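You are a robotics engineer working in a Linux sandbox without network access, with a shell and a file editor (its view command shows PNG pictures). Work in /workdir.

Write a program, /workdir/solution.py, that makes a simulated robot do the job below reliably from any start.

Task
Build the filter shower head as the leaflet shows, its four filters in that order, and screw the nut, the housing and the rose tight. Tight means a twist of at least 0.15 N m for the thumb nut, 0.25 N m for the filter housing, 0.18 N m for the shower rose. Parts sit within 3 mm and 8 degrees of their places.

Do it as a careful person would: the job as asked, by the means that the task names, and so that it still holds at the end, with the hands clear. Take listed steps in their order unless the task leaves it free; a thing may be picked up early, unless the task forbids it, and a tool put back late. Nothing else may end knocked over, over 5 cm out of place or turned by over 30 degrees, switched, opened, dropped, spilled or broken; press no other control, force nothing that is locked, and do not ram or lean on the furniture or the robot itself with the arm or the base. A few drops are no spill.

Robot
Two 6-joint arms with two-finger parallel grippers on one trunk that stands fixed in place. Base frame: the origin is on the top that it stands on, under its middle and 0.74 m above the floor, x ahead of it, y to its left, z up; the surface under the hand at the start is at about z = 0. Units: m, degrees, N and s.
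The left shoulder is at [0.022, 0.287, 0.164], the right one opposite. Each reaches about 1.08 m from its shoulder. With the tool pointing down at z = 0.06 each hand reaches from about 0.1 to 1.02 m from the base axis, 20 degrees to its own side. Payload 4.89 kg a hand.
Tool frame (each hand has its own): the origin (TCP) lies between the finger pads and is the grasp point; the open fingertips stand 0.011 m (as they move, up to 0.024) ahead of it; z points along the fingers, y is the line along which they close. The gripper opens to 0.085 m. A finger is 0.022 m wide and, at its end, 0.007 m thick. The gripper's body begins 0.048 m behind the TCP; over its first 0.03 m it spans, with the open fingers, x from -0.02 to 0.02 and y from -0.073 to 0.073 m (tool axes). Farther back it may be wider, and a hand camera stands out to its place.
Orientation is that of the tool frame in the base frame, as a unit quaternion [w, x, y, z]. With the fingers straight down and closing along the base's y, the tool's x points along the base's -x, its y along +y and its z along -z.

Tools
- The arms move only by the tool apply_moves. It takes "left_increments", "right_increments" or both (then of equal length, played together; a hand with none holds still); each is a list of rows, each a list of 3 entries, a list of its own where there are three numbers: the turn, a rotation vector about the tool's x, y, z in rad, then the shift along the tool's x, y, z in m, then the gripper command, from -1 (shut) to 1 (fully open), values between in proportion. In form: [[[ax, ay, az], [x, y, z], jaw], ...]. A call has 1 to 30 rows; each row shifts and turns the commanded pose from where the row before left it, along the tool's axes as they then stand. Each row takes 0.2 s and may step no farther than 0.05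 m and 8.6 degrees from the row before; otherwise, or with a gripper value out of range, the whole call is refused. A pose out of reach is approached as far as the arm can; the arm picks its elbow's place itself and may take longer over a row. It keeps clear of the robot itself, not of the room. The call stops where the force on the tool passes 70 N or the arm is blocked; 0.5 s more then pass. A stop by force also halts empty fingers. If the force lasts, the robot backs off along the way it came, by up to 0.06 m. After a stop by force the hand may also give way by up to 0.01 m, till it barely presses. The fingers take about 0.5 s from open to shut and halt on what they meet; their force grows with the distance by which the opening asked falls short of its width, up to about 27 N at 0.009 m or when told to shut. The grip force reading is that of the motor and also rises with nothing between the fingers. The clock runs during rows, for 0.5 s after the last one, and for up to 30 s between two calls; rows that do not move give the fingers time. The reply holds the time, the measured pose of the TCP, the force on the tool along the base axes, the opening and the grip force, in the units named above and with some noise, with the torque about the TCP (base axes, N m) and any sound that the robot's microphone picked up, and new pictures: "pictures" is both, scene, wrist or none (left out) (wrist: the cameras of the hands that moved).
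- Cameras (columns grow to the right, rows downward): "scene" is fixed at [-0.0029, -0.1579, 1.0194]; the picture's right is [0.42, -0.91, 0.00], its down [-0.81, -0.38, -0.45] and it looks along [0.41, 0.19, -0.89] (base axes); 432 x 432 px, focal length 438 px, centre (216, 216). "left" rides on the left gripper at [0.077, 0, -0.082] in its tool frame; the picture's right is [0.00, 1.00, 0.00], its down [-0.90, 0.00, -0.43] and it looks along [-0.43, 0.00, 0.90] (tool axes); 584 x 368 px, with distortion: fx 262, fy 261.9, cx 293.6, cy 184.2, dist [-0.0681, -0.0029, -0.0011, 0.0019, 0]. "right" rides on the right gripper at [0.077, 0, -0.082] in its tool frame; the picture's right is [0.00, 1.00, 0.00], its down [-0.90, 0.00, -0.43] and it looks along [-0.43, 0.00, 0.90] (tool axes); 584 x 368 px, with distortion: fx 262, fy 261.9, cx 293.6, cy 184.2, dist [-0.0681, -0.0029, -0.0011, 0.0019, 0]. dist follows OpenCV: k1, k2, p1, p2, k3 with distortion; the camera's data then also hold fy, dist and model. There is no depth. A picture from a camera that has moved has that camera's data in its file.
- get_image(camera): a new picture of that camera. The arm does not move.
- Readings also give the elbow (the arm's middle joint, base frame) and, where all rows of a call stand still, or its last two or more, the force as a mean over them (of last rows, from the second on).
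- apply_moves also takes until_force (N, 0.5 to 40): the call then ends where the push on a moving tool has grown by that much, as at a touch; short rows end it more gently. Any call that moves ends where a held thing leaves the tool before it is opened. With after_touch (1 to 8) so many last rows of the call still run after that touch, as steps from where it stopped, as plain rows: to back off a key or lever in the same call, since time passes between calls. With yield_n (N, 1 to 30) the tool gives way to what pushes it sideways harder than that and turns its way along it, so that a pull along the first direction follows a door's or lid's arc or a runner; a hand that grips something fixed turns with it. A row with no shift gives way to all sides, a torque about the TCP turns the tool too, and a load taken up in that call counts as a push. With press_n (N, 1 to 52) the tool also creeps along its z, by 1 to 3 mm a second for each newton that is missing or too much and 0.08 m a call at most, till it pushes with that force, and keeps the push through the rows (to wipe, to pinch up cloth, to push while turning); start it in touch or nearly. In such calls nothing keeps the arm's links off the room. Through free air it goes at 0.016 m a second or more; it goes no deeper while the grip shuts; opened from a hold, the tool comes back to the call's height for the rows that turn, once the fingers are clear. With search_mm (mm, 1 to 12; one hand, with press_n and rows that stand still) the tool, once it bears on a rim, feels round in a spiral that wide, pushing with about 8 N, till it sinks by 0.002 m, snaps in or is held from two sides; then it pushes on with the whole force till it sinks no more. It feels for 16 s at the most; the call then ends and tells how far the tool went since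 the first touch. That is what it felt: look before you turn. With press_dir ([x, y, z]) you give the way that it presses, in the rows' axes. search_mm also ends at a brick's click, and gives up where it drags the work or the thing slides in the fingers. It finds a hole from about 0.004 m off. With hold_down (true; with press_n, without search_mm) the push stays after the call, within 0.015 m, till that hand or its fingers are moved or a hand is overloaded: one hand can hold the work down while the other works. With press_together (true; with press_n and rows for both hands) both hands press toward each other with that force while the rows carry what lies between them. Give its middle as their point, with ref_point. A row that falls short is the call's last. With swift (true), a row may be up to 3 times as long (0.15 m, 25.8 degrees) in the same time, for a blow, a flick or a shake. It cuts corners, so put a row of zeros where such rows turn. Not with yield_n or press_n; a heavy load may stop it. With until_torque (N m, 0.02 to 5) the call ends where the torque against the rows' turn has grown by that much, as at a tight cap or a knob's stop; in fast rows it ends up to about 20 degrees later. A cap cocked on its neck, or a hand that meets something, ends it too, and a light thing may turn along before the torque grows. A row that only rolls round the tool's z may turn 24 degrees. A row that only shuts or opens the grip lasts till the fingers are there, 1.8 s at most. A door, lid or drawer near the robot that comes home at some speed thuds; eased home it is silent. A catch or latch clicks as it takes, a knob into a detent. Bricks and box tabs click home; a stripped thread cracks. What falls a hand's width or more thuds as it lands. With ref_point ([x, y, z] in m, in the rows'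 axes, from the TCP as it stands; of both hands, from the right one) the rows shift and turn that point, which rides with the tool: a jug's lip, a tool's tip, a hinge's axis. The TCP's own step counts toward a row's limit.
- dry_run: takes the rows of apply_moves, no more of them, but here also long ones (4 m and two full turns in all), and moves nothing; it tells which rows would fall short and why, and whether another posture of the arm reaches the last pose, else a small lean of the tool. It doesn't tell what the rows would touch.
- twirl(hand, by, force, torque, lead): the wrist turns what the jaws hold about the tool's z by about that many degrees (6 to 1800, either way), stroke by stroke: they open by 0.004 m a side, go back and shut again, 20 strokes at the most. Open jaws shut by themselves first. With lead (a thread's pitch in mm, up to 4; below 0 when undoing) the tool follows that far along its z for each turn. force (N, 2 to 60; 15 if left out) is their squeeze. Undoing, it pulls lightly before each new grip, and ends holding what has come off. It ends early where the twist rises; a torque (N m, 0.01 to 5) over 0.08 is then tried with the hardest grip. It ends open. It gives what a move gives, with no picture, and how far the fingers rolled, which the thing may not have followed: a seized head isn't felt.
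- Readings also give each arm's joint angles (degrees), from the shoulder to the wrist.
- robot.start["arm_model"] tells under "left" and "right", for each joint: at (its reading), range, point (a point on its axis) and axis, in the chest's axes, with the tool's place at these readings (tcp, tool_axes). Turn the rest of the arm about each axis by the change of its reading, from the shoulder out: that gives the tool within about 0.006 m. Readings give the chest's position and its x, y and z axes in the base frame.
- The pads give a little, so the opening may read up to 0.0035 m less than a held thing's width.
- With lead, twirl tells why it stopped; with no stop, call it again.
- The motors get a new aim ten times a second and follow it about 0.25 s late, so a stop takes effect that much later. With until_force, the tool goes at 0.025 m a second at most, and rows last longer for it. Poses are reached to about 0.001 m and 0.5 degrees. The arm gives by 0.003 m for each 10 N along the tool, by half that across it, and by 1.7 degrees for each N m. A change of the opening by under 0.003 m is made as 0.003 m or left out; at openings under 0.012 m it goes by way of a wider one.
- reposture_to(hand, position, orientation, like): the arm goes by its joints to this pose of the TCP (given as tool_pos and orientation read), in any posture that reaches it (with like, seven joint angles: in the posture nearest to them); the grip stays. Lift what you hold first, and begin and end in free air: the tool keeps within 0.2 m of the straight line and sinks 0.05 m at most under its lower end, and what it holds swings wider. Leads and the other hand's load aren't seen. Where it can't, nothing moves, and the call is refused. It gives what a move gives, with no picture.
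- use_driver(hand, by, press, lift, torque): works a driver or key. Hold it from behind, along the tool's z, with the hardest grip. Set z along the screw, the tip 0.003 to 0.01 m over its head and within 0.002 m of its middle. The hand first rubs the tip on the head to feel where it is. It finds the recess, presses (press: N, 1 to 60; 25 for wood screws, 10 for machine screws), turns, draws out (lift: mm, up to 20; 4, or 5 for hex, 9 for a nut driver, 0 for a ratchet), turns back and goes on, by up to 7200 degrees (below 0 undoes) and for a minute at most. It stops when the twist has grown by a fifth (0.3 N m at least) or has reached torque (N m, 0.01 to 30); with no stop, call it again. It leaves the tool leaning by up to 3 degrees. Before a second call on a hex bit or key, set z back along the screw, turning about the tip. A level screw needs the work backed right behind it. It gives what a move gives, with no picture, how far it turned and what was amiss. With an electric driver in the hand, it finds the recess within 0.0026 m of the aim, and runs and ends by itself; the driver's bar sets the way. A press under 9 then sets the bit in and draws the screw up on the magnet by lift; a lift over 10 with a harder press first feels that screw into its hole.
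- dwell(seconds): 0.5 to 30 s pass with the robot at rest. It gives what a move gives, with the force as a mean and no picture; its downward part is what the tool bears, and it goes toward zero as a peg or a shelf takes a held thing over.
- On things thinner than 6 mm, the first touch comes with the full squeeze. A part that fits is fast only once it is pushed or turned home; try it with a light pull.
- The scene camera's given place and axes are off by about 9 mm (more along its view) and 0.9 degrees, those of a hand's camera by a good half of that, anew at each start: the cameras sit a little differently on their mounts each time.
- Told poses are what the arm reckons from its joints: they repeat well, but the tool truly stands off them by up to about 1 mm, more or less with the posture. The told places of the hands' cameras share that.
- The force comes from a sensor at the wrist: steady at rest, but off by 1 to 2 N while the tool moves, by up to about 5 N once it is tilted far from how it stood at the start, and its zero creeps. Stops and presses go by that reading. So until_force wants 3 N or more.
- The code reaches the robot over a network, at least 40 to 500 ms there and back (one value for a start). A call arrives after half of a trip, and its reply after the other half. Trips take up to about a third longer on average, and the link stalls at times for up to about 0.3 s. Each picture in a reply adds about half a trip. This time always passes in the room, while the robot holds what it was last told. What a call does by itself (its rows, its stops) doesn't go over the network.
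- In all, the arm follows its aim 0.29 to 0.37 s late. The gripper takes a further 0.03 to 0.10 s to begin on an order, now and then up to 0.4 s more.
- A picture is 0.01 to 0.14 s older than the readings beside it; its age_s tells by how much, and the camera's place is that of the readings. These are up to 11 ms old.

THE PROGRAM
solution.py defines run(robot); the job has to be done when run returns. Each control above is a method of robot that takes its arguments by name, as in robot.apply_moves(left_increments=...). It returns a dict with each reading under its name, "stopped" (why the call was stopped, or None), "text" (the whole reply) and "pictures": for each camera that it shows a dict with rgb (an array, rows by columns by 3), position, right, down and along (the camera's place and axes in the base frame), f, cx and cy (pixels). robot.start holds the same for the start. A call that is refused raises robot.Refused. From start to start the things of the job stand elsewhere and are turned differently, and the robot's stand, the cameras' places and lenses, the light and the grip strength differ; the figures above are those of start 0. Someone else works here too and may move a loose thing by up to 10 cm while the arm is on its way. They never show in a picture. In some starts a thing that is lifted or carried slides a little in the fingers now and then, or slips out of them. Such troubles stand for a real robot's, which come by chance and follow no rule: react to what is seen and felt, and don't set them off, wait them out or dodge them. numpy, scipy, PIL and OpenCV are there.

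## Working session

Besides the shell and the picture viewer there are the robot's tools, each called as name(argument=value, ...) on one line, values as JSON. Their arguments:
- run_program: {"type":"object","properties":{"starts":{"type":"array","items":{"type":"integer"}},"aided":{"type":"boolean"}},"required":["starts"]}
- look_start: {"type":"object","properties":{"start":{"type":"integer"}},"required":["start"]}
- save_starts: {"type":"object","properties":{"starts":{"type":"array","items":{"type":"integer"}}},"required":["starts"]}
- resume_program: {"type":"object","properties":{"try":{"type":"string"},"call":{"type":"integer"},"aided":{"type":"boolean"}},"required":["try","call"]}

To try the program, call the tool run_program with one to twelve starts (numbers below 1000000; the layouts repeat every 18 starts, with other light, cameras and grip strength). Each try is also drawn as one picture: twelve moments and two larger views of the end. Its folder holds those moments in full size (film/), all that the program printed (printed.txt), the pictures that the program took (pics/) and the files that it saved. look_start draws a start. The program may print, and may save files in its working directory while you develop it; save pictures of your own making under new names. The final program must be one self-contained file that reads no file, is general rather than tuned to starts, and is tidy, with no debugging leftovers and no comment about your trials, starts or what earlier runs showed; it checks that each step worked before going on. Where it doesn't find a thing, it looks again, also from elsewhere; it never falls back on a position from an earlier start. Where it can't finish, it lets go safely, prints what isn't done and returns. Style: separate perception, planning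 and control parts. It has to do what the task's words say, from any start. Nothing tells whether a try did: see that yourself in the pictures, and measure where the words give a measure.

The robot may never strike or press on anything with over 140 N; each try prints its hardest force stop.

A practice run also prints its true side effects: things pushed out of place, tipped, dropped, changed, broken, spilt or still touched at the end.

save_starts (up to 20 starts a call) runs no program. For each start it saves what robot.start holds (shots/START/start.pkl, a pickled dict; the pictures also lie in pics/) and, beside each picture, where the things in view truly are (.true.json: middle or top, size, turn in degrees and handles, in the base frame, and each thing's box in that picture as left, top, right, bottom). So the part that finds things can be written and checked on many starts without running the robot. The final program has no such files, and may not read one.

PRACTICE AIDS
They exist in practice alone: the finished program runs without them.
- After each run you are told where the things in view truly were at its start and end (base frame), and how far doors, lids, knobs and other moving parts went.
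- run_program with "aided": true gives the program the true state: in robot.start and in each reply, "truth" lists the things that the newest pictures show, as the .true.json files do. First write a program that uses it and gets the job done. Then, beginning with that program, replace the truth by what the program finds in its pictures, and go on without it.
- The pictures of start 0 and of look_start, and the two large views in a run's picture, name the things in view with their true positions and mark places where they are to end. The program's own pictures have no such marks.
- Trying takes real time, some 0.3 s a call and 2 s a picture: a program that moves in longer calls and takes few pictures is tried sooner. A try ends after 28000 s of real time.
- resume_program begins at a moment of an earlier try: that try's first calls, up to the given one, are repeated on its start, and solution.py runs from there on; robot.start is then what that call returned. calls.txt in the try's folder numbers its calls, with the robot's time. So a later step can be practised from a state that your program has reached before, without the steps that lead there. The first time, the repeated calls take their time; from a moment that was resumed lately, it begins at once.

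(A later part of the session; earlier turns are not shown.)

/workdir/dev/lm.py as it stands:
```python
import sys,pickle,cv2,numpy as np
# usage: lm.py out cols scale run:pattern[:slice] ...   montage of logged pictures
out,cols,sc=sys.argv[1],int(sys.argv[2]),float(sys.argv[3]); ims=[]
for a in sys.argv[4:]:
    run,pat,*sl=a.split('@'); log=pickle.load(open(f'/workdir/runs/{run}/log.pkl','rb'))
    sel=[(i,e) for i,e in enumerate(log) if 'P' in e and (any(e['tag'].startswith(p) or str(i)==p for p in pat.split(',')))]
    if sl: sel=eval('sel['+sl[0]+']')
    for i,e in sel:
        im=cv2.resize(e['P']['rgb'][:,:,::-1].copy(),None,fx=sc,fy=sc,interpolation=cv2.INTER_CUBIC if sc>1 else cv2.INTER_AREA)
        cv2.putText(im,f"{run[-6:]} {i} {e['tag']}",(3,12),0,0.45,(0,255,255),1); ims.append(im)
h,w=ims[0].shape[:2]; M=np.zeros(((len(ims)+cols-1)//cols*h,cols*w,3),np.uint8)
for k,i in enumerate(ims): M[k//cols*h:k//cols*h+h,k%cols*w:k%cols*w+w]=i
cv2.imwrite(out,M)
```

View /workdir/v/a.png

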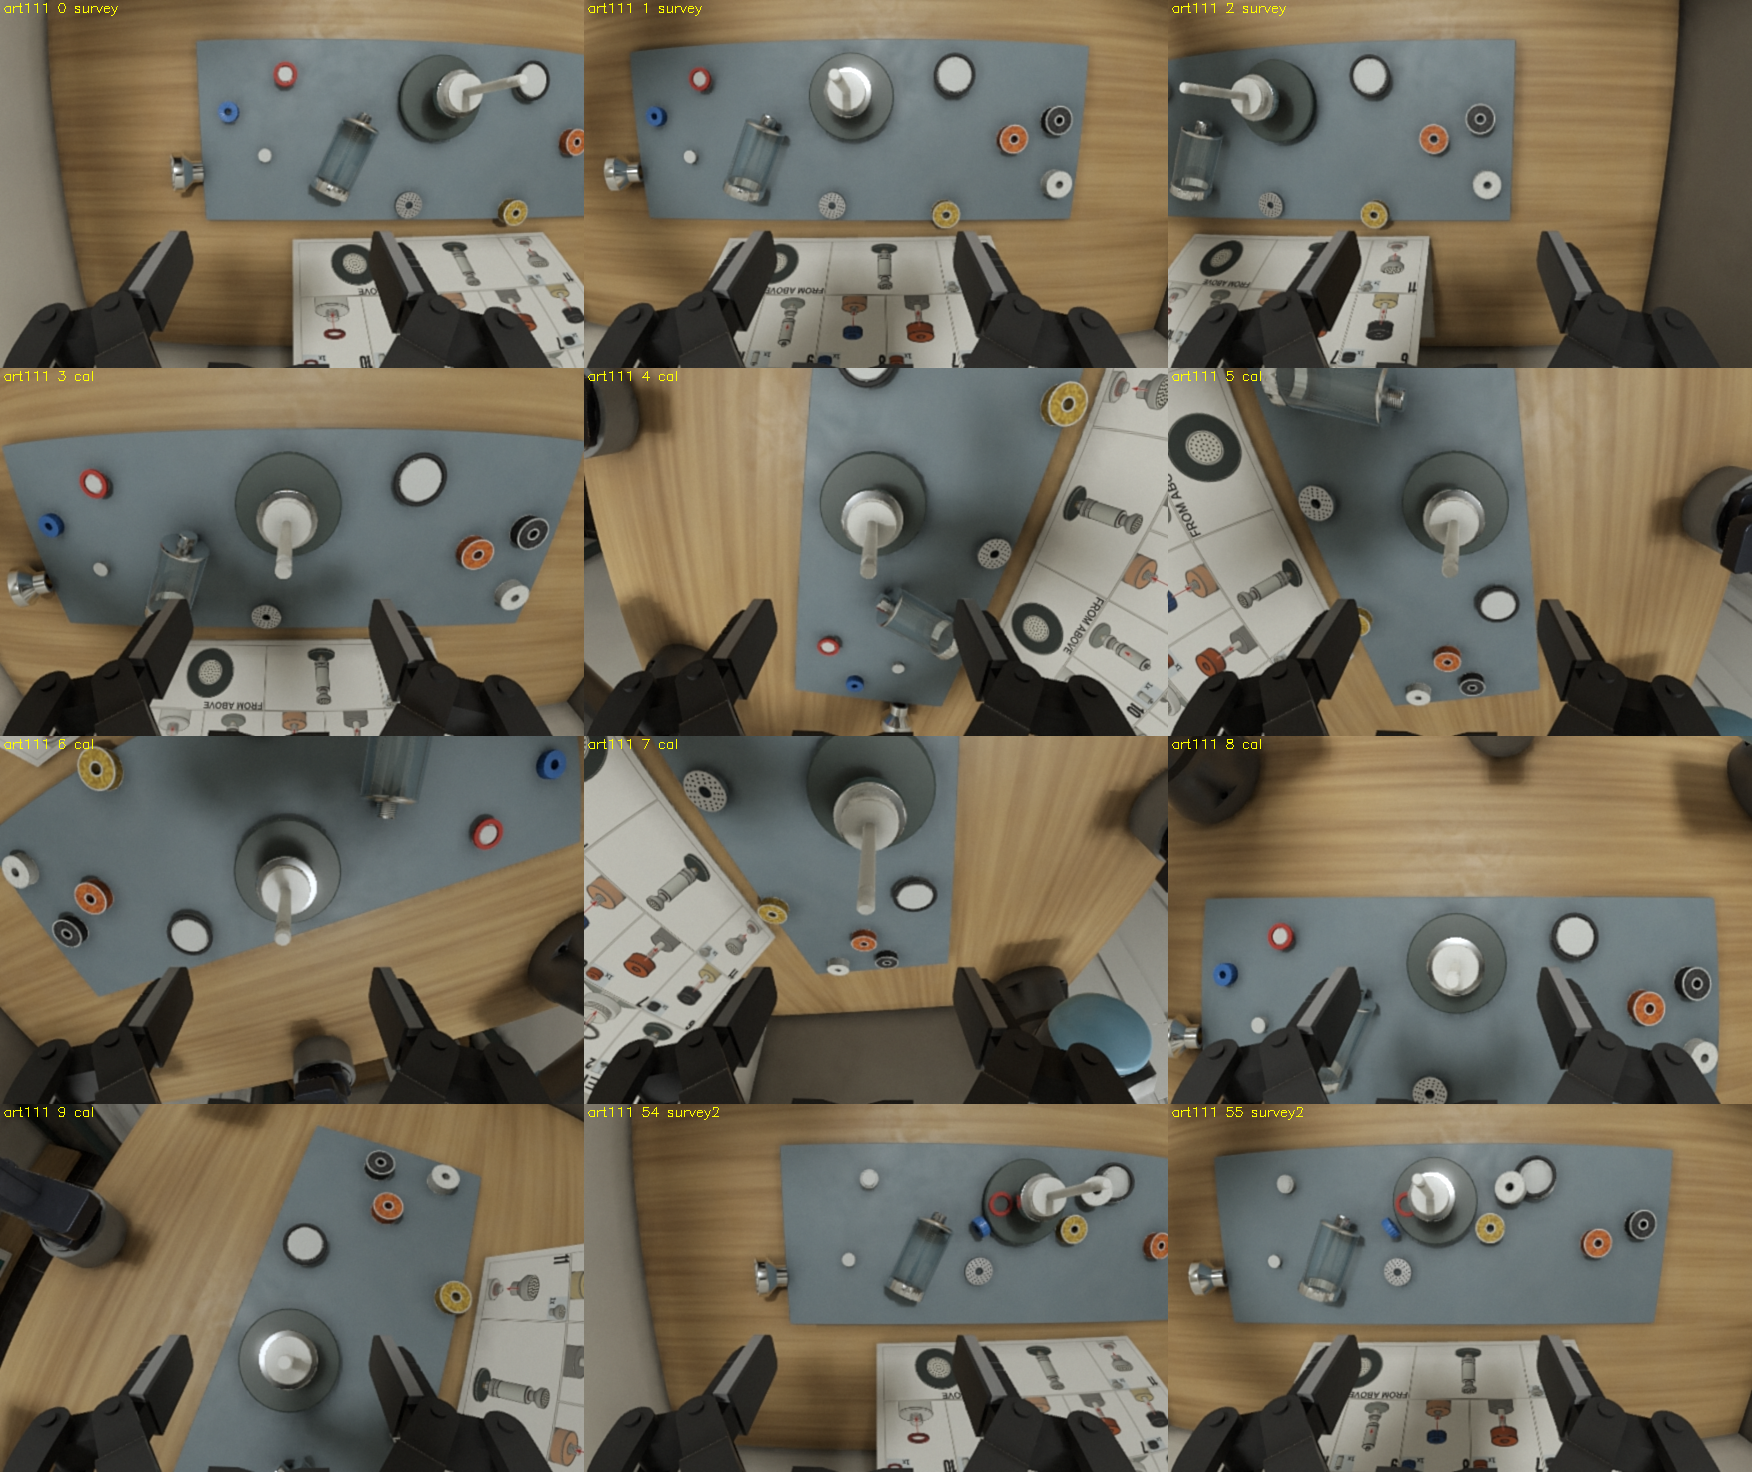

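run_program(starts=[109,110,112,116,117,121,125], aided=true)

```text
start 109: the program ran to its end; ended at 517 s after 223 calls; force stops 0; side effects: none; picture: runs/021_start109/film.png
truly, at the start (base frame, m): sealing ring middle [0.295, 0.08, 0.023], turned -90.0 degrees; strainer middle [0.427, -0.002, 0.016], turned -172.0 degrees; fleece filter middle [0.293, 0.153, 0.02], turned -8.0 degrees; zinc filter middle [0.501, 0.097, 0.02], turned 12.0 degrees; carbon filter middle [0.356, 0.235, 0.02], turned 125.0 degrees; ceramic filter middle [0.445, 0.25, 0.02], turned 66.0 degrees; washer middle [0.295, -0.275, 0.023], turned -90.0 degrees; thumb nut middle [0.464, -0.301, 0.018], turned -12.0 degrees; filter housing middle [0.388, 0.08, 0.039], turned 124.0 degrees; shower rose middle [0.321, -0.185, 0.033], turned 7.0 degrees; shower head leaflet middle [0.64, 0.029, 0.133], turned -90.0 degrees; filter base middle [0.325, -0.06, 0.088], turned -90.0 degrees; shower parts board middle [0.375, -0.06, 0.012], turned -90.0 degrees
truly, at the end (base frame, m): sealing ring middle [0.295, 0.08, 0.023], turned -90.0 degrees; strainer middle [0.403, -0.004, 0.016], turned -81.0 degrees; fleece filter middle [0.278, 0.033, 0.026], turned -17.0 degrees; zinc filter middle [0.504, 0.108, 0.02], turned 8.0 degrees; carbon filter middle [0.356, 0.235, 0.02], turned 125.0 degrees; ceramic filter middle [0.445, 0.25, 0.02], turned 65.0 degrees; washer middle [0.28, -0.135, 0.014], turned -90.0 degrees; thumb nut middle [0.39, -0.136, 0.018], turned -33.0 degrees; filter housing middle [0.453, 0.071, 0.039], turned -103.0 degrees; shower rose middle [0.361, -0.133, 0.038], turned -63.0 degrees; filter base middle [0.325, -0.06, 0.088],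 turned -90.0 degrees; shower parts board middle [0.375, -0.06, 0.012], turned -90.0 degrees; shower head leaflet middle [0.64, 0.029, 0.133], turned -90.0 degrees
close filter housing the arm did not reach its aim
sealing ring 0.0567 1.2 False r 0.052 ([-0.03, 0.14, 0.023], 0)
strainer 0.0397 21.8 True r 0.04 ([0.078, 0.056, 0.016], 0)
touch zinc filter
fleece filter 0.0397 21.5 True r 0.106 ([-0.047, 0.093, 0.026], 19)
thumb nut 0.0276 22.0 True r 0.1 ([0.063, -0.078, 0.018], 0)
washer 0.0319 2.2 True r 0.088 ([-0.045, -0.075, 0.014], 0)
shower rose 0.0567 28.6 True r 0.097 ([0.036, -0.073, 0.038], 47)
close strainer the arm did not reach its aim

start 110: the program ran to its end; ended at 515 s after 223 calls; force stops 0; side effects: none; picture: runs/021_start110/film.png
truly, at the start (base frame, m): sealing ring middle [0.245, 0.13, 0.023], turned -90.0 degrees; strainer middle [0.354, 0.109, 0.016], turned -19.0 degrees; fleece filter middle [0.261, 0.214, 0.02], turned -61.0 degrees; zinc filter middle [0.378, 0.012, 0.02], turned 10.0 degrees; carbon filter middle [0.39, 0.219, 0.02], turned -21.0 degrees; ceramic filter middle [0.417, 0.309, 0.02], turned -161.0 degrees; washer middle [0.245, -0.225, 0.023], turned -90.0 degrees; thumb nut middle [0.277, -0.133, 0.018], turned -77.0 degrees; filter housing middle [0.434, 0.111, 0.039], turned -152.0 degrees; shower rose middle [0.437, -0.235, 0.033], turned -4.0 degrees; shower head leaflet middle [0.593, 0.009, 0.133], turned -90.0 degrees; shower parts board middle [0.325, -0.01, 0.012], turned -90.0 degrees; filter base middle [0.275, -0.01, 0.088], turned -90.0 degrees
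truly, at the end (base frame, m): sealing ring middle [0.279, 0.097, 0.029], turned -138.0 degrees; strainer middle [0.354, 0.109, 0.016], turned -19.0 degrees; fleece filter middle [0.297, 0.089, 0.02], turned -75.0 degrees; zinc filter middle [0.404, -0.033, 0.02], turned -6.0 degrees; carbon filter middle [0.39, 0.219, 0.02], turned -21.0 degrees; ceramic filter middle [0.417, 0.309, 0.02], turned -161.0 degrees; washer middle [0.258, -0.089, 0.014], turned -90.0 degrees; thumb nut middle [0.324, -0.099, 0.018], turned -153.0 degrees; filter housing middle [0.437, 0.107, 0.039], turned -56.0 degrees; shower rose middle [0.383, -0.125, 0.035], turned 122.0 degrees; filter base middle [0.275, -0.01, 0.088], turned -90.0 degrees; shower parts board middle [0.325, -0.01, 0.012], turned -90.0 degrees; shower head leaflet middle [0.593, 0.009, 0.133], turned -90.0 degrees
sealing ring 0.0568 1.7 False r 0.106 ([-0.017, 0.081, 0.022], 16)
touch strainer
zinc filter 0.0399 21.9 True r 0.069 ([0.129, -0.023, 0.02], 180)
fleece filter 0.0399 21.7 True r 0.104 ([0.022, 0.099, 0.02], 0)
thumb nut 0.0277 21.8 True r 0.103 ([0.049, -0.089, 0.018], 0)
washer 0.032 2.8 True r 0.082 ([-0.017, -0.079, 0.014], 0)
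shower rose 0.0578 28.7 True r 0.086 ([0.108, -0.115, 0.035], 63)

start 112: the program ran to its end; ended at 422 s after 206 calls; force stops 0; side effects: none; picture: runs/021_start112/film.png
truly, at the start (base frame, m): sealing ring middle [0.295, 0.08, 0.023], turned -90.0 degrees; strainer middle [0.443, 0.002, 0.016], turned -117.0 degrees; fleece filter middle [0.381, 0.272, 0.02], turned 29.0 degrees; zinc filter middle [0.415, 0.089, 0.02], turned -113.0 degrees; carbon filter middle [0.449, 0.238, 0.02], turned -139.0 degrees; ceramic filter middle [0.362, 0.201, 0.02], turned 110.0 degrees; washer middle [0.295, -0.275, 0.023], turned -90.0 degrees; thumb nut middle [0.324, -0.149, 0.018], turned -90.0 degrees; filter housing middle [0.446, -0.131, 0.039], turned 47.0 degrees; shower rose middle [0.433, -0.323, 0.033], turned -77.0 degrees; shower head leaflet middle [0.643, -0.004, 0.133], turned -90.0 degrees; filter base middle [0.325, -0.06, 0.088], turned -90.0 degrees; shower parts board middle [0.375, -0.06, 0.012], turned -90.0 degrees
truly, at the end (base frame, m): sealing ring middle [0.302, 0.043, 0.021], turned -90.0 degrees; strainer middle [0.432, -0.055, 0.016], turned 42.0 degrees; fleece filter middle [0.344, 0.015, 0.02], turned 24.0 degrees; zinc filter middle [0.383, 0.035, 0.02], turned -48.0 degrees; carbon filter middle [0.449, 0.238, 0.02], turned -139.0 degrees; ceramic filter middle [0.362, 0.201, 0.02], turned 110.0 degrees; washer middle [0.28, -0.137, 0.014], turned -81.0 degrees; thumb nut middle [0.324, -0.149, 0.018], turned -90.0 degrees; filter housing middle [0.441, -0.121, 0.039], turned 128.0 degrees; shower rose middle [0.253, -0.15, 0.035], turned -14.0 degrees; filter base middle [0.325, -0.06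, 0.088], turned -90.0 degrees; shower parts board middle [0.375, -0.06, 0.012], turned -90.0 degrees; shower head leaflet middle [0.643, -0.004, 0.133], turned -90.0 degrees
sealing ring 0.0569 0.9 True r 0.105 ([-0.023, 0.103, 0.021], 14)
strainer 0.0396 18.4 True r 0.108 ([0.107, 0.005, 0.016], 0)
zinc filter it left the fingers
fleece filter 0.0401 18.8 True r 0.077 ([0.019, 0.075, 0.02], 0)
washer 0.0319 1.6 True r 0.093 ([-0.042, -0.083, 0.014], 0)
shower rose 0.0569 18.7 True r 0.099 ([-0.072, -0.09, 0.035], 168)

start 116: the program ran to its end; ended at 433 s after 223 calls; force stops 0; side effects: none; picture: runs/021_start116/film.png
truly, at the start (base frame, m): sealing ring middle [0.295, 0.08, 0.023], turned -90.0 degrees; strainer middle [0.461, -0.076, 0.016], turned -53.0 degrees; fleece filter middle [0.424, 0.228, 0.02], turned 162.0 degrees; zinc filter middle [0.459, 0.105, 0.02], turned -171.0 degrees; carbon filter middle [0.314, 0.151, 0.02], turned 125.0 degrees; ceramic filter middle [0.51, 0.217, 0.018], turned -163.0 degrees; washer middle [0.295, -0.275, 0.023], turned -90.0 degrees; thumb nut middle [0.481, -0.342, 0.018], turned -96.0 degrees; filter housing middle [0.455, -0.186, 0.039], turned -178.0 degrees; shower rose middle [0.376, -0.394, 0.033], turned -64.0 degrees; shower head leaflet middle [0.641, -0.109, 0.133], turned -88.0 degrees; shower parts board middle [0.375, -0.06, 0.012], turned -90.0 degrees; filter base middle [0.325, -0.06, 0.088], turned -90.0 degrees
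truly, at the end (base frame, m): sealing ring middle [0.292, 0.01, 0.023], turned -88.0 degrees; strainer middle [0.396, -0.091, 0.016], turned 141.0 degrees; fleece filter middle [0.355, -0.001, 0.03], turned 128.0 degrees; zinc filter middle [0.451, -0.052, 0.02], turned 33.0 degrees; carbon filter middle [0.314, 0.151, 0.02], turned 125.0 degrees; ceramic filter middle [0.51, 0.217, 0.018], turned -163.0 degrees; washer middle [0.301, -0.131, 0.014], turned -90.0 degrees; thumb nut middle [0.344, -0.155, 0.018], turned -104.0 degrees; filter housing middle [0.442, -0.19, 0.039], turned -162.0 degrees; shower rose middle [0.319, -0.345, 0.035], turned -88.0 degrees; filter base middle [0.325, -0.06, 0.088], turned -90.0 degrees; shower parts board middle [0.375, -0.06, 0.012], turned -90.0 degrees; shower head leaflet middle [0.641, -0.109, 0.133], turned -88.0 degrees
sealing ring 0.0567 1.4 True r 0.074 ([-0.03, 0.069, 0.023], 19)
strainer 0.0389 18.3 True r 0.072 ([0.071, -0.031, 0.016], 0)
zinc filter 0.0392 18.5 True r 0.04 ([0.126, 0.008, 0.02], 180)
fleece filter 0.0392 18.4 True r 0.05 ([0.03, 0.059, 0.03], 36)
thumb nut 0.0281 18.6 True r 0.098 ([0.019, -0.095, 0.018], 0)
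washer 0.0321 0.7 True r 0.076 ([-0.024, -0.071, 0.014], 0)
moved shower rose

start 117: the program ran to its end; ended at 377 s after 199 calls; force stops 0; side effects: none; picture: runs/021_start117/film.png
truly, at the start (base frame, m): sealing ring middle [0.245, 0.08, 0.023], turned -90.0 degrees; strainer middle [0.308, 0.15, 0.016], turned 123.0 degrees; fleece filter middle [0.467, 0.235, 0.015], turned 158.0 degrees; zinc filter middle [0.309, -0.205, 0.02], turned 25.0 degrees; carbon filter middle [0.358, 0.249, 0.02], turned -13.0 degrees; ceramic filter middle [0.41, 0.165, 0.02], turned -90.0 degrees; washer middle [0.245, -0.275, 0.023], turned -90.0 degrees; thumb nut middle [0.244, -0.164, 0.018], turned -113.0 degrees; filter housing middle [0.394, -0.177, 0.039], turned 15.0 degrees; shower rose middle [0.393, -0.311, 0.033], turned 83.0 degrees; shower head leaflet middle [0.597, -0.124, 0.133], turned -91.0 degrees; shower parts board middle [0.325, -0.06, 0.012], turned -90.0 degrees; filter base middle [0.275, -0.06, 0.088], turned -90.0 degrees
truly, at the end (base frame, m): sealing ring middle [0.246, 0.08, 0.023], turned -90.0 degrees; strainer middle [0.312, 0.051, 0.016], turned -170.0 degrees; fleece filter middle [0.467, 0.235, 0.015], turned 158.0 degrees; zinc filter middle [0.277, -0.151, 0.02], turned -74.0 degrees; carbon filter middle [0.358, 0.249, 0.02], turned -13.0 degrees; ceramic filter middle [0.41, 0.165, 0.02], turned -90.0 degrees; washer middle [0.246, -0.127, 0.021], turned -110.0 degrees; thumb nut middle [0.244, -0.164, 0.018], turned -113.0 degrees; filter housing middle [0.48, -0.09, 0.027], turned 0.0 degrees; shower rose middle [0.418, -0.116, 0.035], turned -34.0 degrees; filter base middle [0.275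, -0.06, 0.088], turned -90.0 degrees; shower parts board middle [0.325, -0.06, 0.012], turned -90.0 degrees; shower head leaflet middle [0.597, -0.124, 0.133], turned -91.0 degrees
sealing ring 0.0568 2.1 False r 0.039 ([-0.029, 0.14, 0.023], 0)
strainer 0.0399 22.2 True r 0.065 ([0.037, 0.111, 0.016], 180)
zinc filter 0.0389 21.7 True r 0.092 ([0.002, -0.091, 0.02], 0)
touch thumb nut
washer 0.032 2.4 True r 0.074 ([-0.029, -0.067, 0.021], 27)
shower rose 0.0571 33.2 True r 0.082 ([0.143, -0.056, 0.035], 64)

start 121: the program ran to its end; ended at 460 s after 221 calls; force stops 0; side effects: none; picture: runs/021_start121/film.png
truly, at the start (base frame, m): sealing ring middle [0.245, 0.08, 0.023], turned -90.0 degrees; strainer middle [0.394, -0.069, 0.016], turned -56.0 degrees; fleece filter middle [0.461, 0.248, 0.018], turned 145.0 degrees; zinc filter middle [0.402, 0.004, 0.02], turned 84.0 degrees; carbon filter middle [0.296, 0.185, 0.02], turned -4.0 degrees; ceramic filter middle [0.379, 0.165, 0.02], turned 22.0 degrees; washer middle [0.245, -0.275, 0.023], turned -90.0 degrees; thumb nut middle [0.272, -0.175, 0.018], turned 167.0 degrees; filter housing middle [0.434, -0.25, 0.039], turned -175.0 degrees; shower rose middle [0.318, -0.394, 0.033], turned 115.0 degrees; shower head leaflet middle [0.595, -0.053, 0.133], turned -91.0 degrees; shower parts board middle [0.325, -0.06, 0.012], turned -90.0 degrees; filter base middle [0.275, -0.06, 0.088], turned -90.0 degrees
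truly, at the end (base frame, m): sealing ring middle [0.246, 0.061, 0.022], turned -90.0 degrees; strainer middle [0.323, -0.077, 0.032], turned 139.0 degrees; fleece filter middle [0.461, 0.248, 0.018], turned 145.0 degrees; zinc filter middle [0.472, 0.172, 0.014], turned 99.0 degrees; carbon filter middle [0.296, 0.185, 0.02], turned -4.0 degrees; ceramic filter middle [0.379, 0.165, 0.02], turned 22.0 degrees; washer middle [0.274, -0.108, 0.04], turned 88.0 degrees; thumb nut middle [0.267, -0.116, 0.033], turned 68.0 degrees; filter housing middle [0.421, -0.247, 0.039], turned 165.0 degrees; shower rose middle [0.317, -0.16, 0.033], turned 119.0 degrees; filter base middle [0.275, -0.06, 0.088], turned -90.0 degrees; shower parts board middle [0.325, -0.06, 0.012], turned -90.0 degrees; shower head leaflet middle [0.596, -0.053, 0.133], turned -91.0 degrees
sealing ring 0.0568 2.2 False r 0.099 ([-0.029, 0.121, 0.022], 17)
strainer 0.0395 32.6 True r 0.052 ([0.048, -0.017, 0.032], 0)
zinc filter 0.04 38.1 True r 0.049 ([0.197, 0.232, 0.014], 20)
thumb nut 0.0277 37.4 True r 0.049 ([-0.007, -0.053, 0.034], 0)
washer 0.0319 0.7 True r 0.039 ([-0.001, -0.048, 0.04], 141)
shower rose 0.0577 43.0 True r 0.109 ([0.042, -0.1, 0.033], 0)

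start 125: the program ran to its end; ended at 421 s after 217 calls; force stops 0; side effects: none; picture: runs/021_start125/film.png
truly, at the start (base frame, m): sealing ring middle [0.295, 0.08, 0.023], turned -90.0 degrees; strainer middle [0.438, 0.08, 0.016], turned 127.0 degrees; fleece filter middle [0.484, 0.173, 0.02], turned -93.0 degrees; zinc filter middle [0.465, -0.193, 0.02], turned -154.0 degrees; carbon filter middle [0.513, 0.239, 0.017], turned 47.0 degrees; ceramic filter middle [0.327, 0.206, 0.02], turned 0.0 degrees; washer middle [0.295, -0.275, 0.023], turned -90.0 degrees; thumb nut middle [0.319, -0.225, 0.018], turned 58.0 degrees; filter housing middle [0.486, -0.054, 0.039], turned 158.0 degrees; shower rose middle [0.329, -0.348, 0.033], turned -92.0 degrees; shower head leaflet middle [0.645, -0.038, 0.133], turned -90.0 degrees; filter base middle [0.325, -0.06, 0.088], turned -90.0 degrees; shower parts board middle [0.375, -0.06, 0.012], turned -90.0 degrees
truly, at the end (base frame, m): sealing ring middle [0.318, 0.026, 0.014], turned -90.0 degrees; strainer middle [0.514, 0.3, 0.02], turned -75.0 degrees; fleece filter middle [0.37, 0.006, 0.02], turned -95.0 degrees; zinc filter middle [0.429, -0.137, 0.02], turned -159.0 degrees; carbon filter middle [0.513, 0.239, 0.017], turned 47.0 degrees; ceramic filter middle [0.327, 0.206, 0.02], turned 0.0 degrees; washer middle [0.258, -0.146, 0.014], turned -90.0 degrees; thumb nut middle [0.229, -0.265, 0.006], turned 36.0 degrees; filter housing middle [0.488, -0.049, 0.039], turned 71.0 degrees; shower rose middle [0.369, -0.156, 0.033], turned -84.0 degrees; filter base middle [0.325, -0.06, 0.088], turned -90.0 degrees; shower parts board middle [0.375, -0.06, 0.012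], turned -90.0 degrees; shower head leaflet middle [0.645, -0.038, 0.133], turned -90.0 degrees
sealing ring 0.0568 1.7 True r 0.086 ([-0.007, 0.086, 0.014], 0)
strainer 0.0389 20.4 True r 0.027 ([0.189, 0.36, 0.02], 90)
moved zinc filter
fleece filter 0.04 26.5 True r 0.079 ([0.045, 0.066, 0.02], 0)
thumb nut 0.0284 32.9 True r 0.03 ([-0.096, -0.205, 0.006], 0)
washer 0.0319 1.8 True r 0.11 ([-0.067, -0.086, 0.014], 0)
shower rose 0.0577 33.0 True r 0.107 ([0.044, -0.096, 0.033], 180)
```

```bash
cd /workdir && python3 dev/lm.py v/a.png 3 1.0 021_start{109,110,112,116,117,121}@1 021_start{109,110,112,116,117,121}@survey2@1:2
```

```text
(no output)
```

View /workdir/v/a.png

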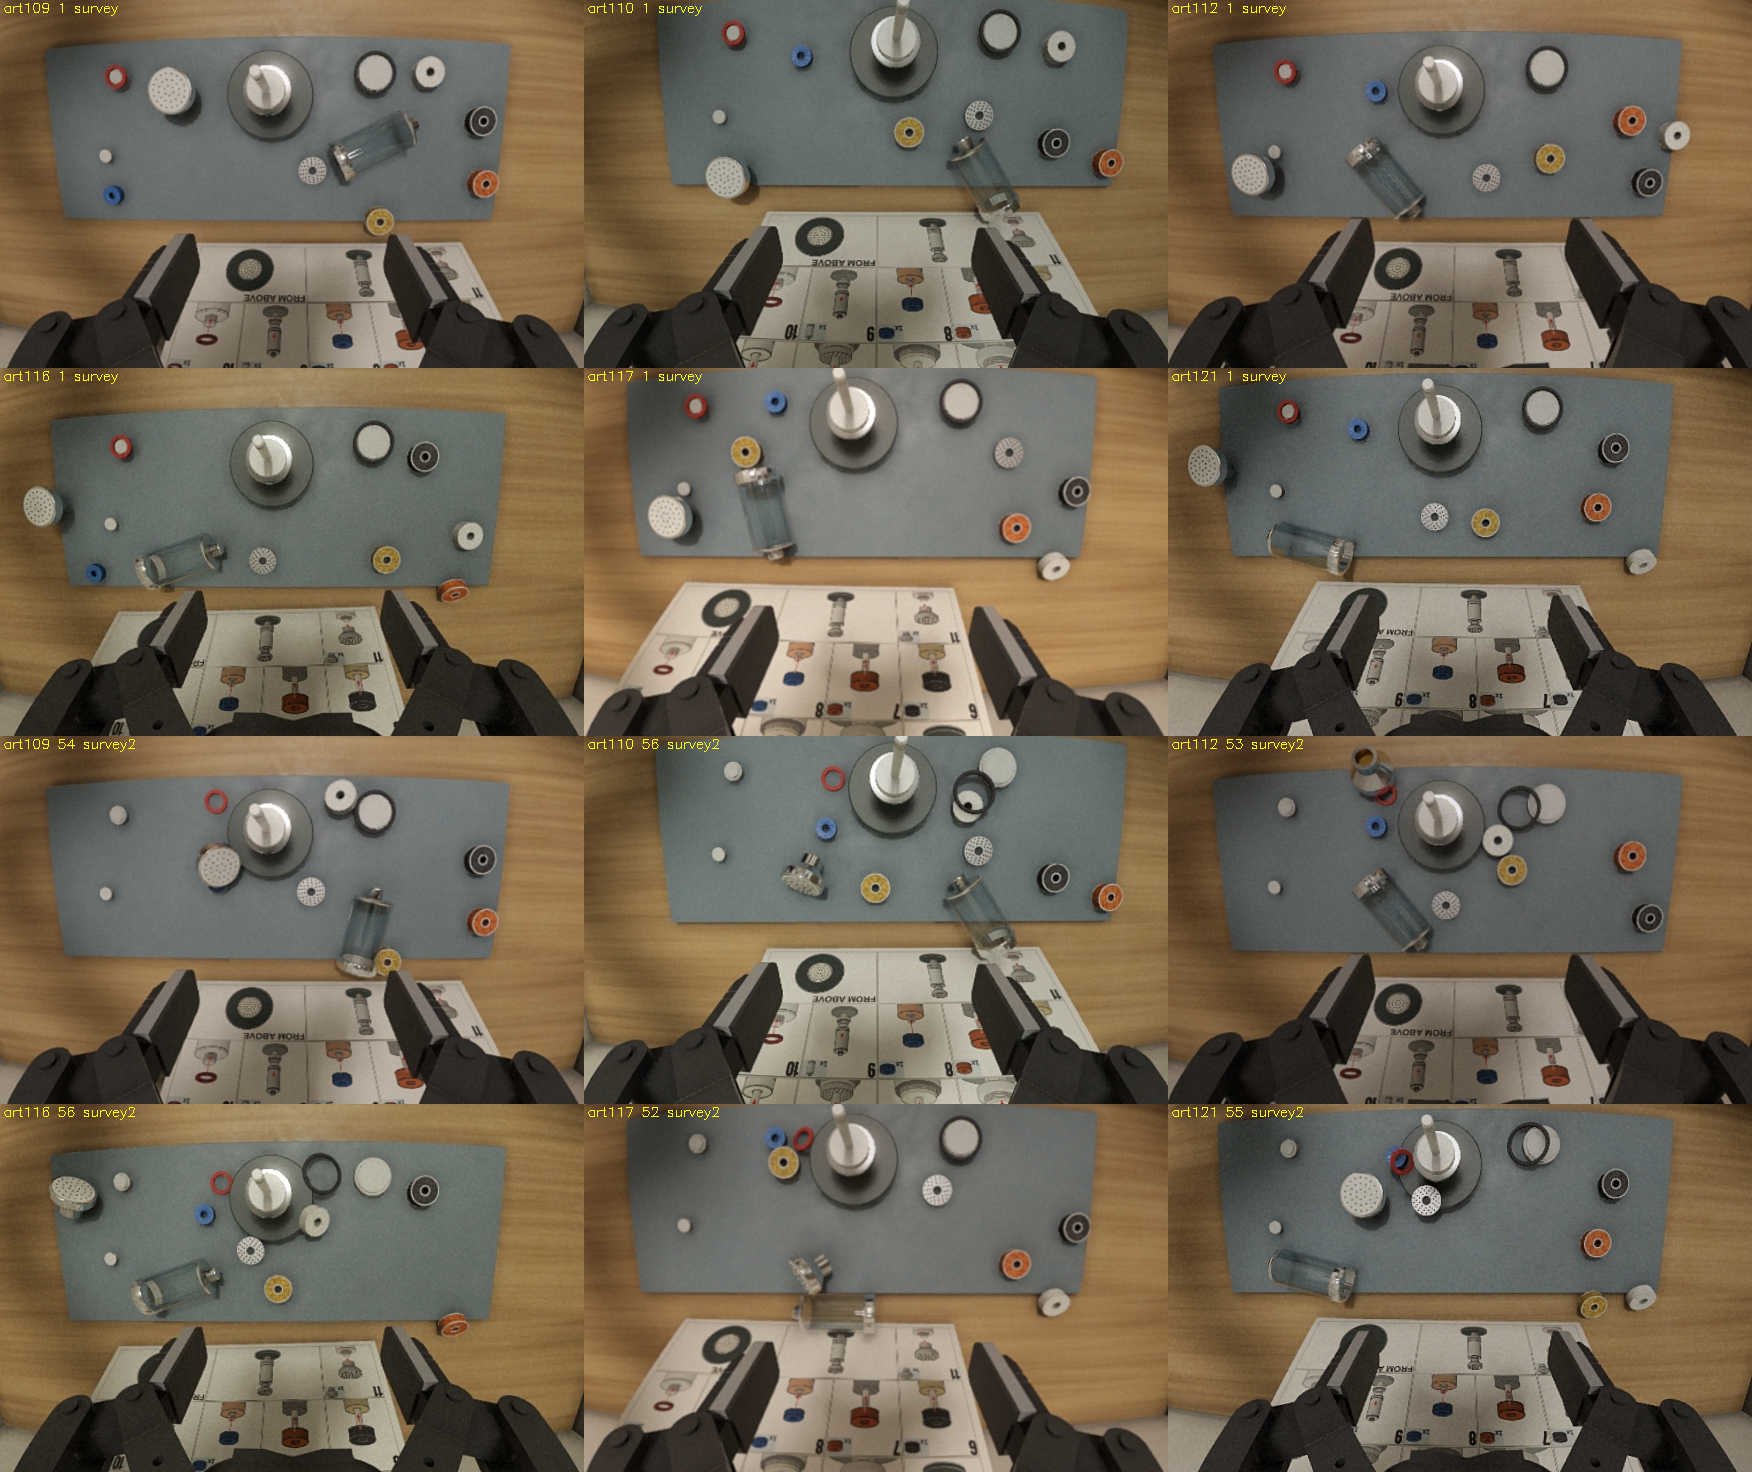

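```bash
cd /workdir && for d in runs/006_start0 runs/007_start1 runs/009_start5 runs/010_start5; do echo == $d; grep -v EXTRA $d/printed.txt | cut -c1-135 | head -24; done; python3 dev/lm.py v/a.png 4 0.8 020_start111@pre:seal,hand:seal 021_start{109,110,112,117,121}@pre:seal,hand:seal
```

```text
== runs/006_start0
 left p [0.2947 0.08   0.0355] rv [0.  0.2 0.1] F [-0.3 -0.3  0. ] M [ 0.05 -0.05 -0.01] w 0.0664 t 7.1
 left p [0.2947 0.08   0.0355] rv [0.  0.2 0.1] F [-0.1  0.   0.3] M [ 0.01 -0.03  0.  ] w 0.0568 t 8.3
15.6
 left p [0.2949 0.0799 0.0377] rv [0.  0.2 0.1] F [-0.7 -0.2  2. ] M [-0.03 -0.01 -0.02] w 0.0536 t 9.3
 left p [0.2947 0.08   0.0394] rv [-0.1  0.2  0.1] F [ 0.1 -5.1 -3. ] M [ 0.08 -0.07  0.01] w 0.052 t 10.3
 left p [0.2948 0.0799 0.0407] rv [-0.1  0.3  0.1] F [-0.4  0.   0. ] M [ 0.01 -0.07  0.  ] w 0.0524 t 11.3
STOPPED stopped in row 1 (left hand): the held thing left the tool; the commanded pose is now the measured one
 left p [0.2951 0.0805 0.0445] rv [-0.1  0.2  0.1] F [-1.   2.1  4.2] M [-0.08 -0.05 -0.03] w 0.0516 t 12.8
 left p [0.2949 0.0802 0.0449] rv [0.  0.2 0.1] F [-0.4  0.3 -0.1] M [-0.03 -0.06  0.  ] w 0.05 t 13.8
 left p [0.295  0.0803 0.047 ] rv [0.  0.2 0.1] F [-0.1 -0.1 -0.3] M [ 0.02 -0.02 -0.02] w 0.05 t 14.8
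   TRUE sealing ring [0.294, 0.076, 0.023] yaw -90.0 tilt 10 [0.016, 0.031]
 left p [0.2947 0.0801 0.0673] rv [0.  0.2 0.1] F [-0.4 -0.2  0. ] M [ 0.04 -0.05 -0.02] w 0.05 t 17.2
   TRUE sealing ring [0.294, 0.076, 0.023] yaw -90.0 tilt 10 [0.016, 0.031]
 left p [0.2946 0.0801 0.117 ] rv [ 0.1 -0.3  0.1] F [-0.4 -0.3 -0.4] M [ 0.05 -0.06 -0.04] w 0.05 t 19.2
   TRUE sealing ring [0.294, 0.076, 0.023] yaw -90.0 tilt 10 [0.016, 0.031]
== runs/007_start1
 left p [0.2946 0.0803 0.0371] rv [0. 0. 0.] F [ 0.2  0.2 -0.1] M [0.   0.03 0.01] w 0.0666 t 10.0
 left p [0.2945 0.0804 0.0373] rv [0. 0. 0.] F [-0.6  0.6  0.6] M [-0.03 -0.06  0.  ] w 0.057 t 11.5
8.8
4.3 left p [0.2944 0.0805 0.0392] rv [0. 0. 0.] F [ 0.  -0.3 -0.2] M [0.06 0.01 0.  ] w 0.056 t 13.4
1.7 left p [0.2942 0.0804 0.0411] rv [0. 0. 0.] F [-0.6  0.1 -0.5] M [-0.01 -0.09  0.  ] w 0.055 t 15.2
4.5 left p [0.2942 0.0802 0.043 ] rv [0. 0. 0.] F [-0.4  0.  -0.4] M [ 0.02 -0.04 -0.01] w 0.056 t 17.1
0.8 left p [0.2943 0.0804 0.045 ] rv [0. 0. 0.] F [-0.3  0.4  0.6] M [ 0.01 -0.03 -0.02] w 0.0544 t 19.1
STOPPED stopped in row 1 (left hand): the held thing left the tool; the commanded pose is now the measured one
0.0 left p [0.2943 0.0803 0.0469] rv [0. 0. 0.] F [-0.3  0.1 -0.3] M [ 0.   -0.03  0.  ] w 0.0544 t 20.8
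   TRUE sealing ring [0.295, 0.08, 0.023] yaw -90.0 tilt 0 [0.021, 0.025]
 left p [0.2941 0.0804 0.0672] rv [0. 0. 0.] F [ 0.4  0.1 -0.7] M [-0.03  0.06 -0.03] w 0.0544 t 24.6
   TRUE sealing ring [0.295, 0.08, 0.023] yaw -90.0 tilt 0 [0.021, 0.025]
 left p [0.2937 0.0806 0.1173] rv [0. 0. 0.] F [-0.6  0.4 -0.5] M [-0.04 -0.06  0.  ] w 0.0544 t 27.3
   TRUE sealing ring [0.295, 0.08, 0.023] yaw -90.0 tilt 0 [0.021, 0.025]
== runs/009_start5
 left p [0.2952 0.0803 0.0331] rv [ 0.2 -0.1  0. ] F [0.1 0.  0.3] M [0.01 0.03 0.02] w 0.0664 t 7.9
w 0.0562 0.0568 1.7 [0.0, 0.0, 0.2]
  up 0.0027 0.0563 0.1 [0.1 0.1 0.1] None
   TRUE sealing ring [0.295, 0.08, 0.026] yaw -90.0 tilt 3 [0.022, 0.029]
  up 0.0056 0.0563 0.3 [-0.2  0.4 -0.7] None
   TRUE sealing ring [0.295, 0.08, 0.028] yaw -90.0 tilt 3 [0.025, 0.032]
  up 0.0089 0.0563 0.5 [-0.4 -0.4 -0.6] None
   TRUE sealing ring [0.295, 0.081, 0.031] yaw -90.0 tilt 3 [0.028, 0.035]
  up 0.0119 0.0563 0.6 [-0.1  0.2 -0.6] None
   TRUE sealing ring [0.295, 0.08, 0.035] yaw -90.0 tilt 3 [0.031, 0.038]
 left p [0.2951 0.08   0.0329] rv [ 0.1 -0.1  0.1] F [0.2 0.2 0.3] M [-0.03  0.03  0.01] w 0.0655 t 23.2
w 0.0555 0.0568 2.9 [0.2, 0.2, 0.9]
  up 0.0029 0.0563 1.3 [-0.2  0.  -0.1] None
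   TRUE sealing ring [0.295, 0.08, 0.024] yaw -90.0 tilt 1 [0.021, 0.027]
  up 0.006 0.0563 1.1 [-0.2  0.3 -0.5] None
   TRUE sealing ring [0.295, 0.08, 0.024] yaw -90.0 tilt 1 [0.022, 0.027]
  up 0.0086 0.0568 2.3 [-0.3 -0.2 -1.1] None
   TRUE sealing ring [0.295, 0.08, 0.024] yaw -90.0 tilt 1 [0.021, 0.027]
STOPPED stopped in row 3 (left hand): the held thing left the tool; the commanded pose is now the measured one
  up 0.0115 0.0557 0.1 [-0.5  0.  -0.7] stopped in row 3 (left hand): the held thing left the tool; the commanded pose is now the measu
   TRUE sealing ring [0.295, 0.08, 0.023] yaw -90.0 tilt 0 [0.021, 0.025]
 left p [0.2954 0.0794 0.0328] rv [0.1 0.  0.1] F [-0.1  0.4  0.2] M [-0.06  0.    0.02] w 0.0661 t 38.6
w 0.0558 0.0563 1.9 [1.1, 3.5, 0.3]
  up 0.011 0.056 0.0 [-0.3  0.3 -0.6] None
== runs/010_start5
 left p [0.2952 0.0798 0.0321] rv [ 0.1 -0.1  0. ] F [ 0.  -0.2  0.3] M [0.03 0.01 0.02] w 0.0664 t 7.9
w 0.0562 0.0568 1.6 [0.0, -0.1, 0.3]
   TRUE sealing ring [0.295, 0.08, 0.039] yaw -90.0 tilt 1 [0.037, 0.041]
   TRUE sealing ring [0.299, 0.146, 0.039] yaw -90.0 tilt 1 [0.036, 0.041]
 left p [0.299  0.1459 0.0504] rv [ 0.  -0.2  0. ] F [ 0.3 -0.4 -0.1] M [0.08 0.05 0.  ] w 0.0563 t 16.4
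   TRUE sealing ring [0.3, 0.145, 0.024] yaw -90.0 tilt 1 [0.022, 0.027]
 left p [0.3007 0.145  0.036 ] rv [0.  0.3 0. ] F [-0.2  0.4 -0.1] M [-0.04 -0.02  0.  ] w 0.0563 t 18.0
w 0.053 0.0515 0.5
   TRUE sealing ring [0.3, 0.145, 0.014] yaw -90.0 tilt 0 [0.012, 0.016]
    0.0515 0.0
   TRUE sealing ring [0.3, 0.145, 0.014] yaw -90.0 tilt 0 [0.012, 0.016]
w 0.05 0.0484 0.3
   TRUE sealing ring [0.3, 0.145, 0.014] yaw -90.0 tilt 0 [0.012, 0.016]
    0.0484 0.2
   TRUE sealing ring [0.3, 0.145, 0.014] yaw -90.0 tilt 0 [0.012, 0.016]
w 0.046 0.0448 0.4
   TRUE sealing ring [0.3, 0.145, 0.014] yaw -90.0 tilt 0 [0.012, 0.016]
    0.0448 0.9
   TRUE sealing ring [0.3, 0.145, 0.014] yaw -90.0 tilt 0 [0.012, 0.016]
w 0.042 0.0417 2.6
   TRUE sealing ring [0.3, 0.145, 0.014] yaw -90.0 tilt 0 [0.012, 0.016]
    0.0417 2.4
   TRUE sealing ring [0.3, 0.145, 0.014] yaw -90.0 tilt 0 [0.012, 0.016]
w 0.036 0.0353 2.7
```

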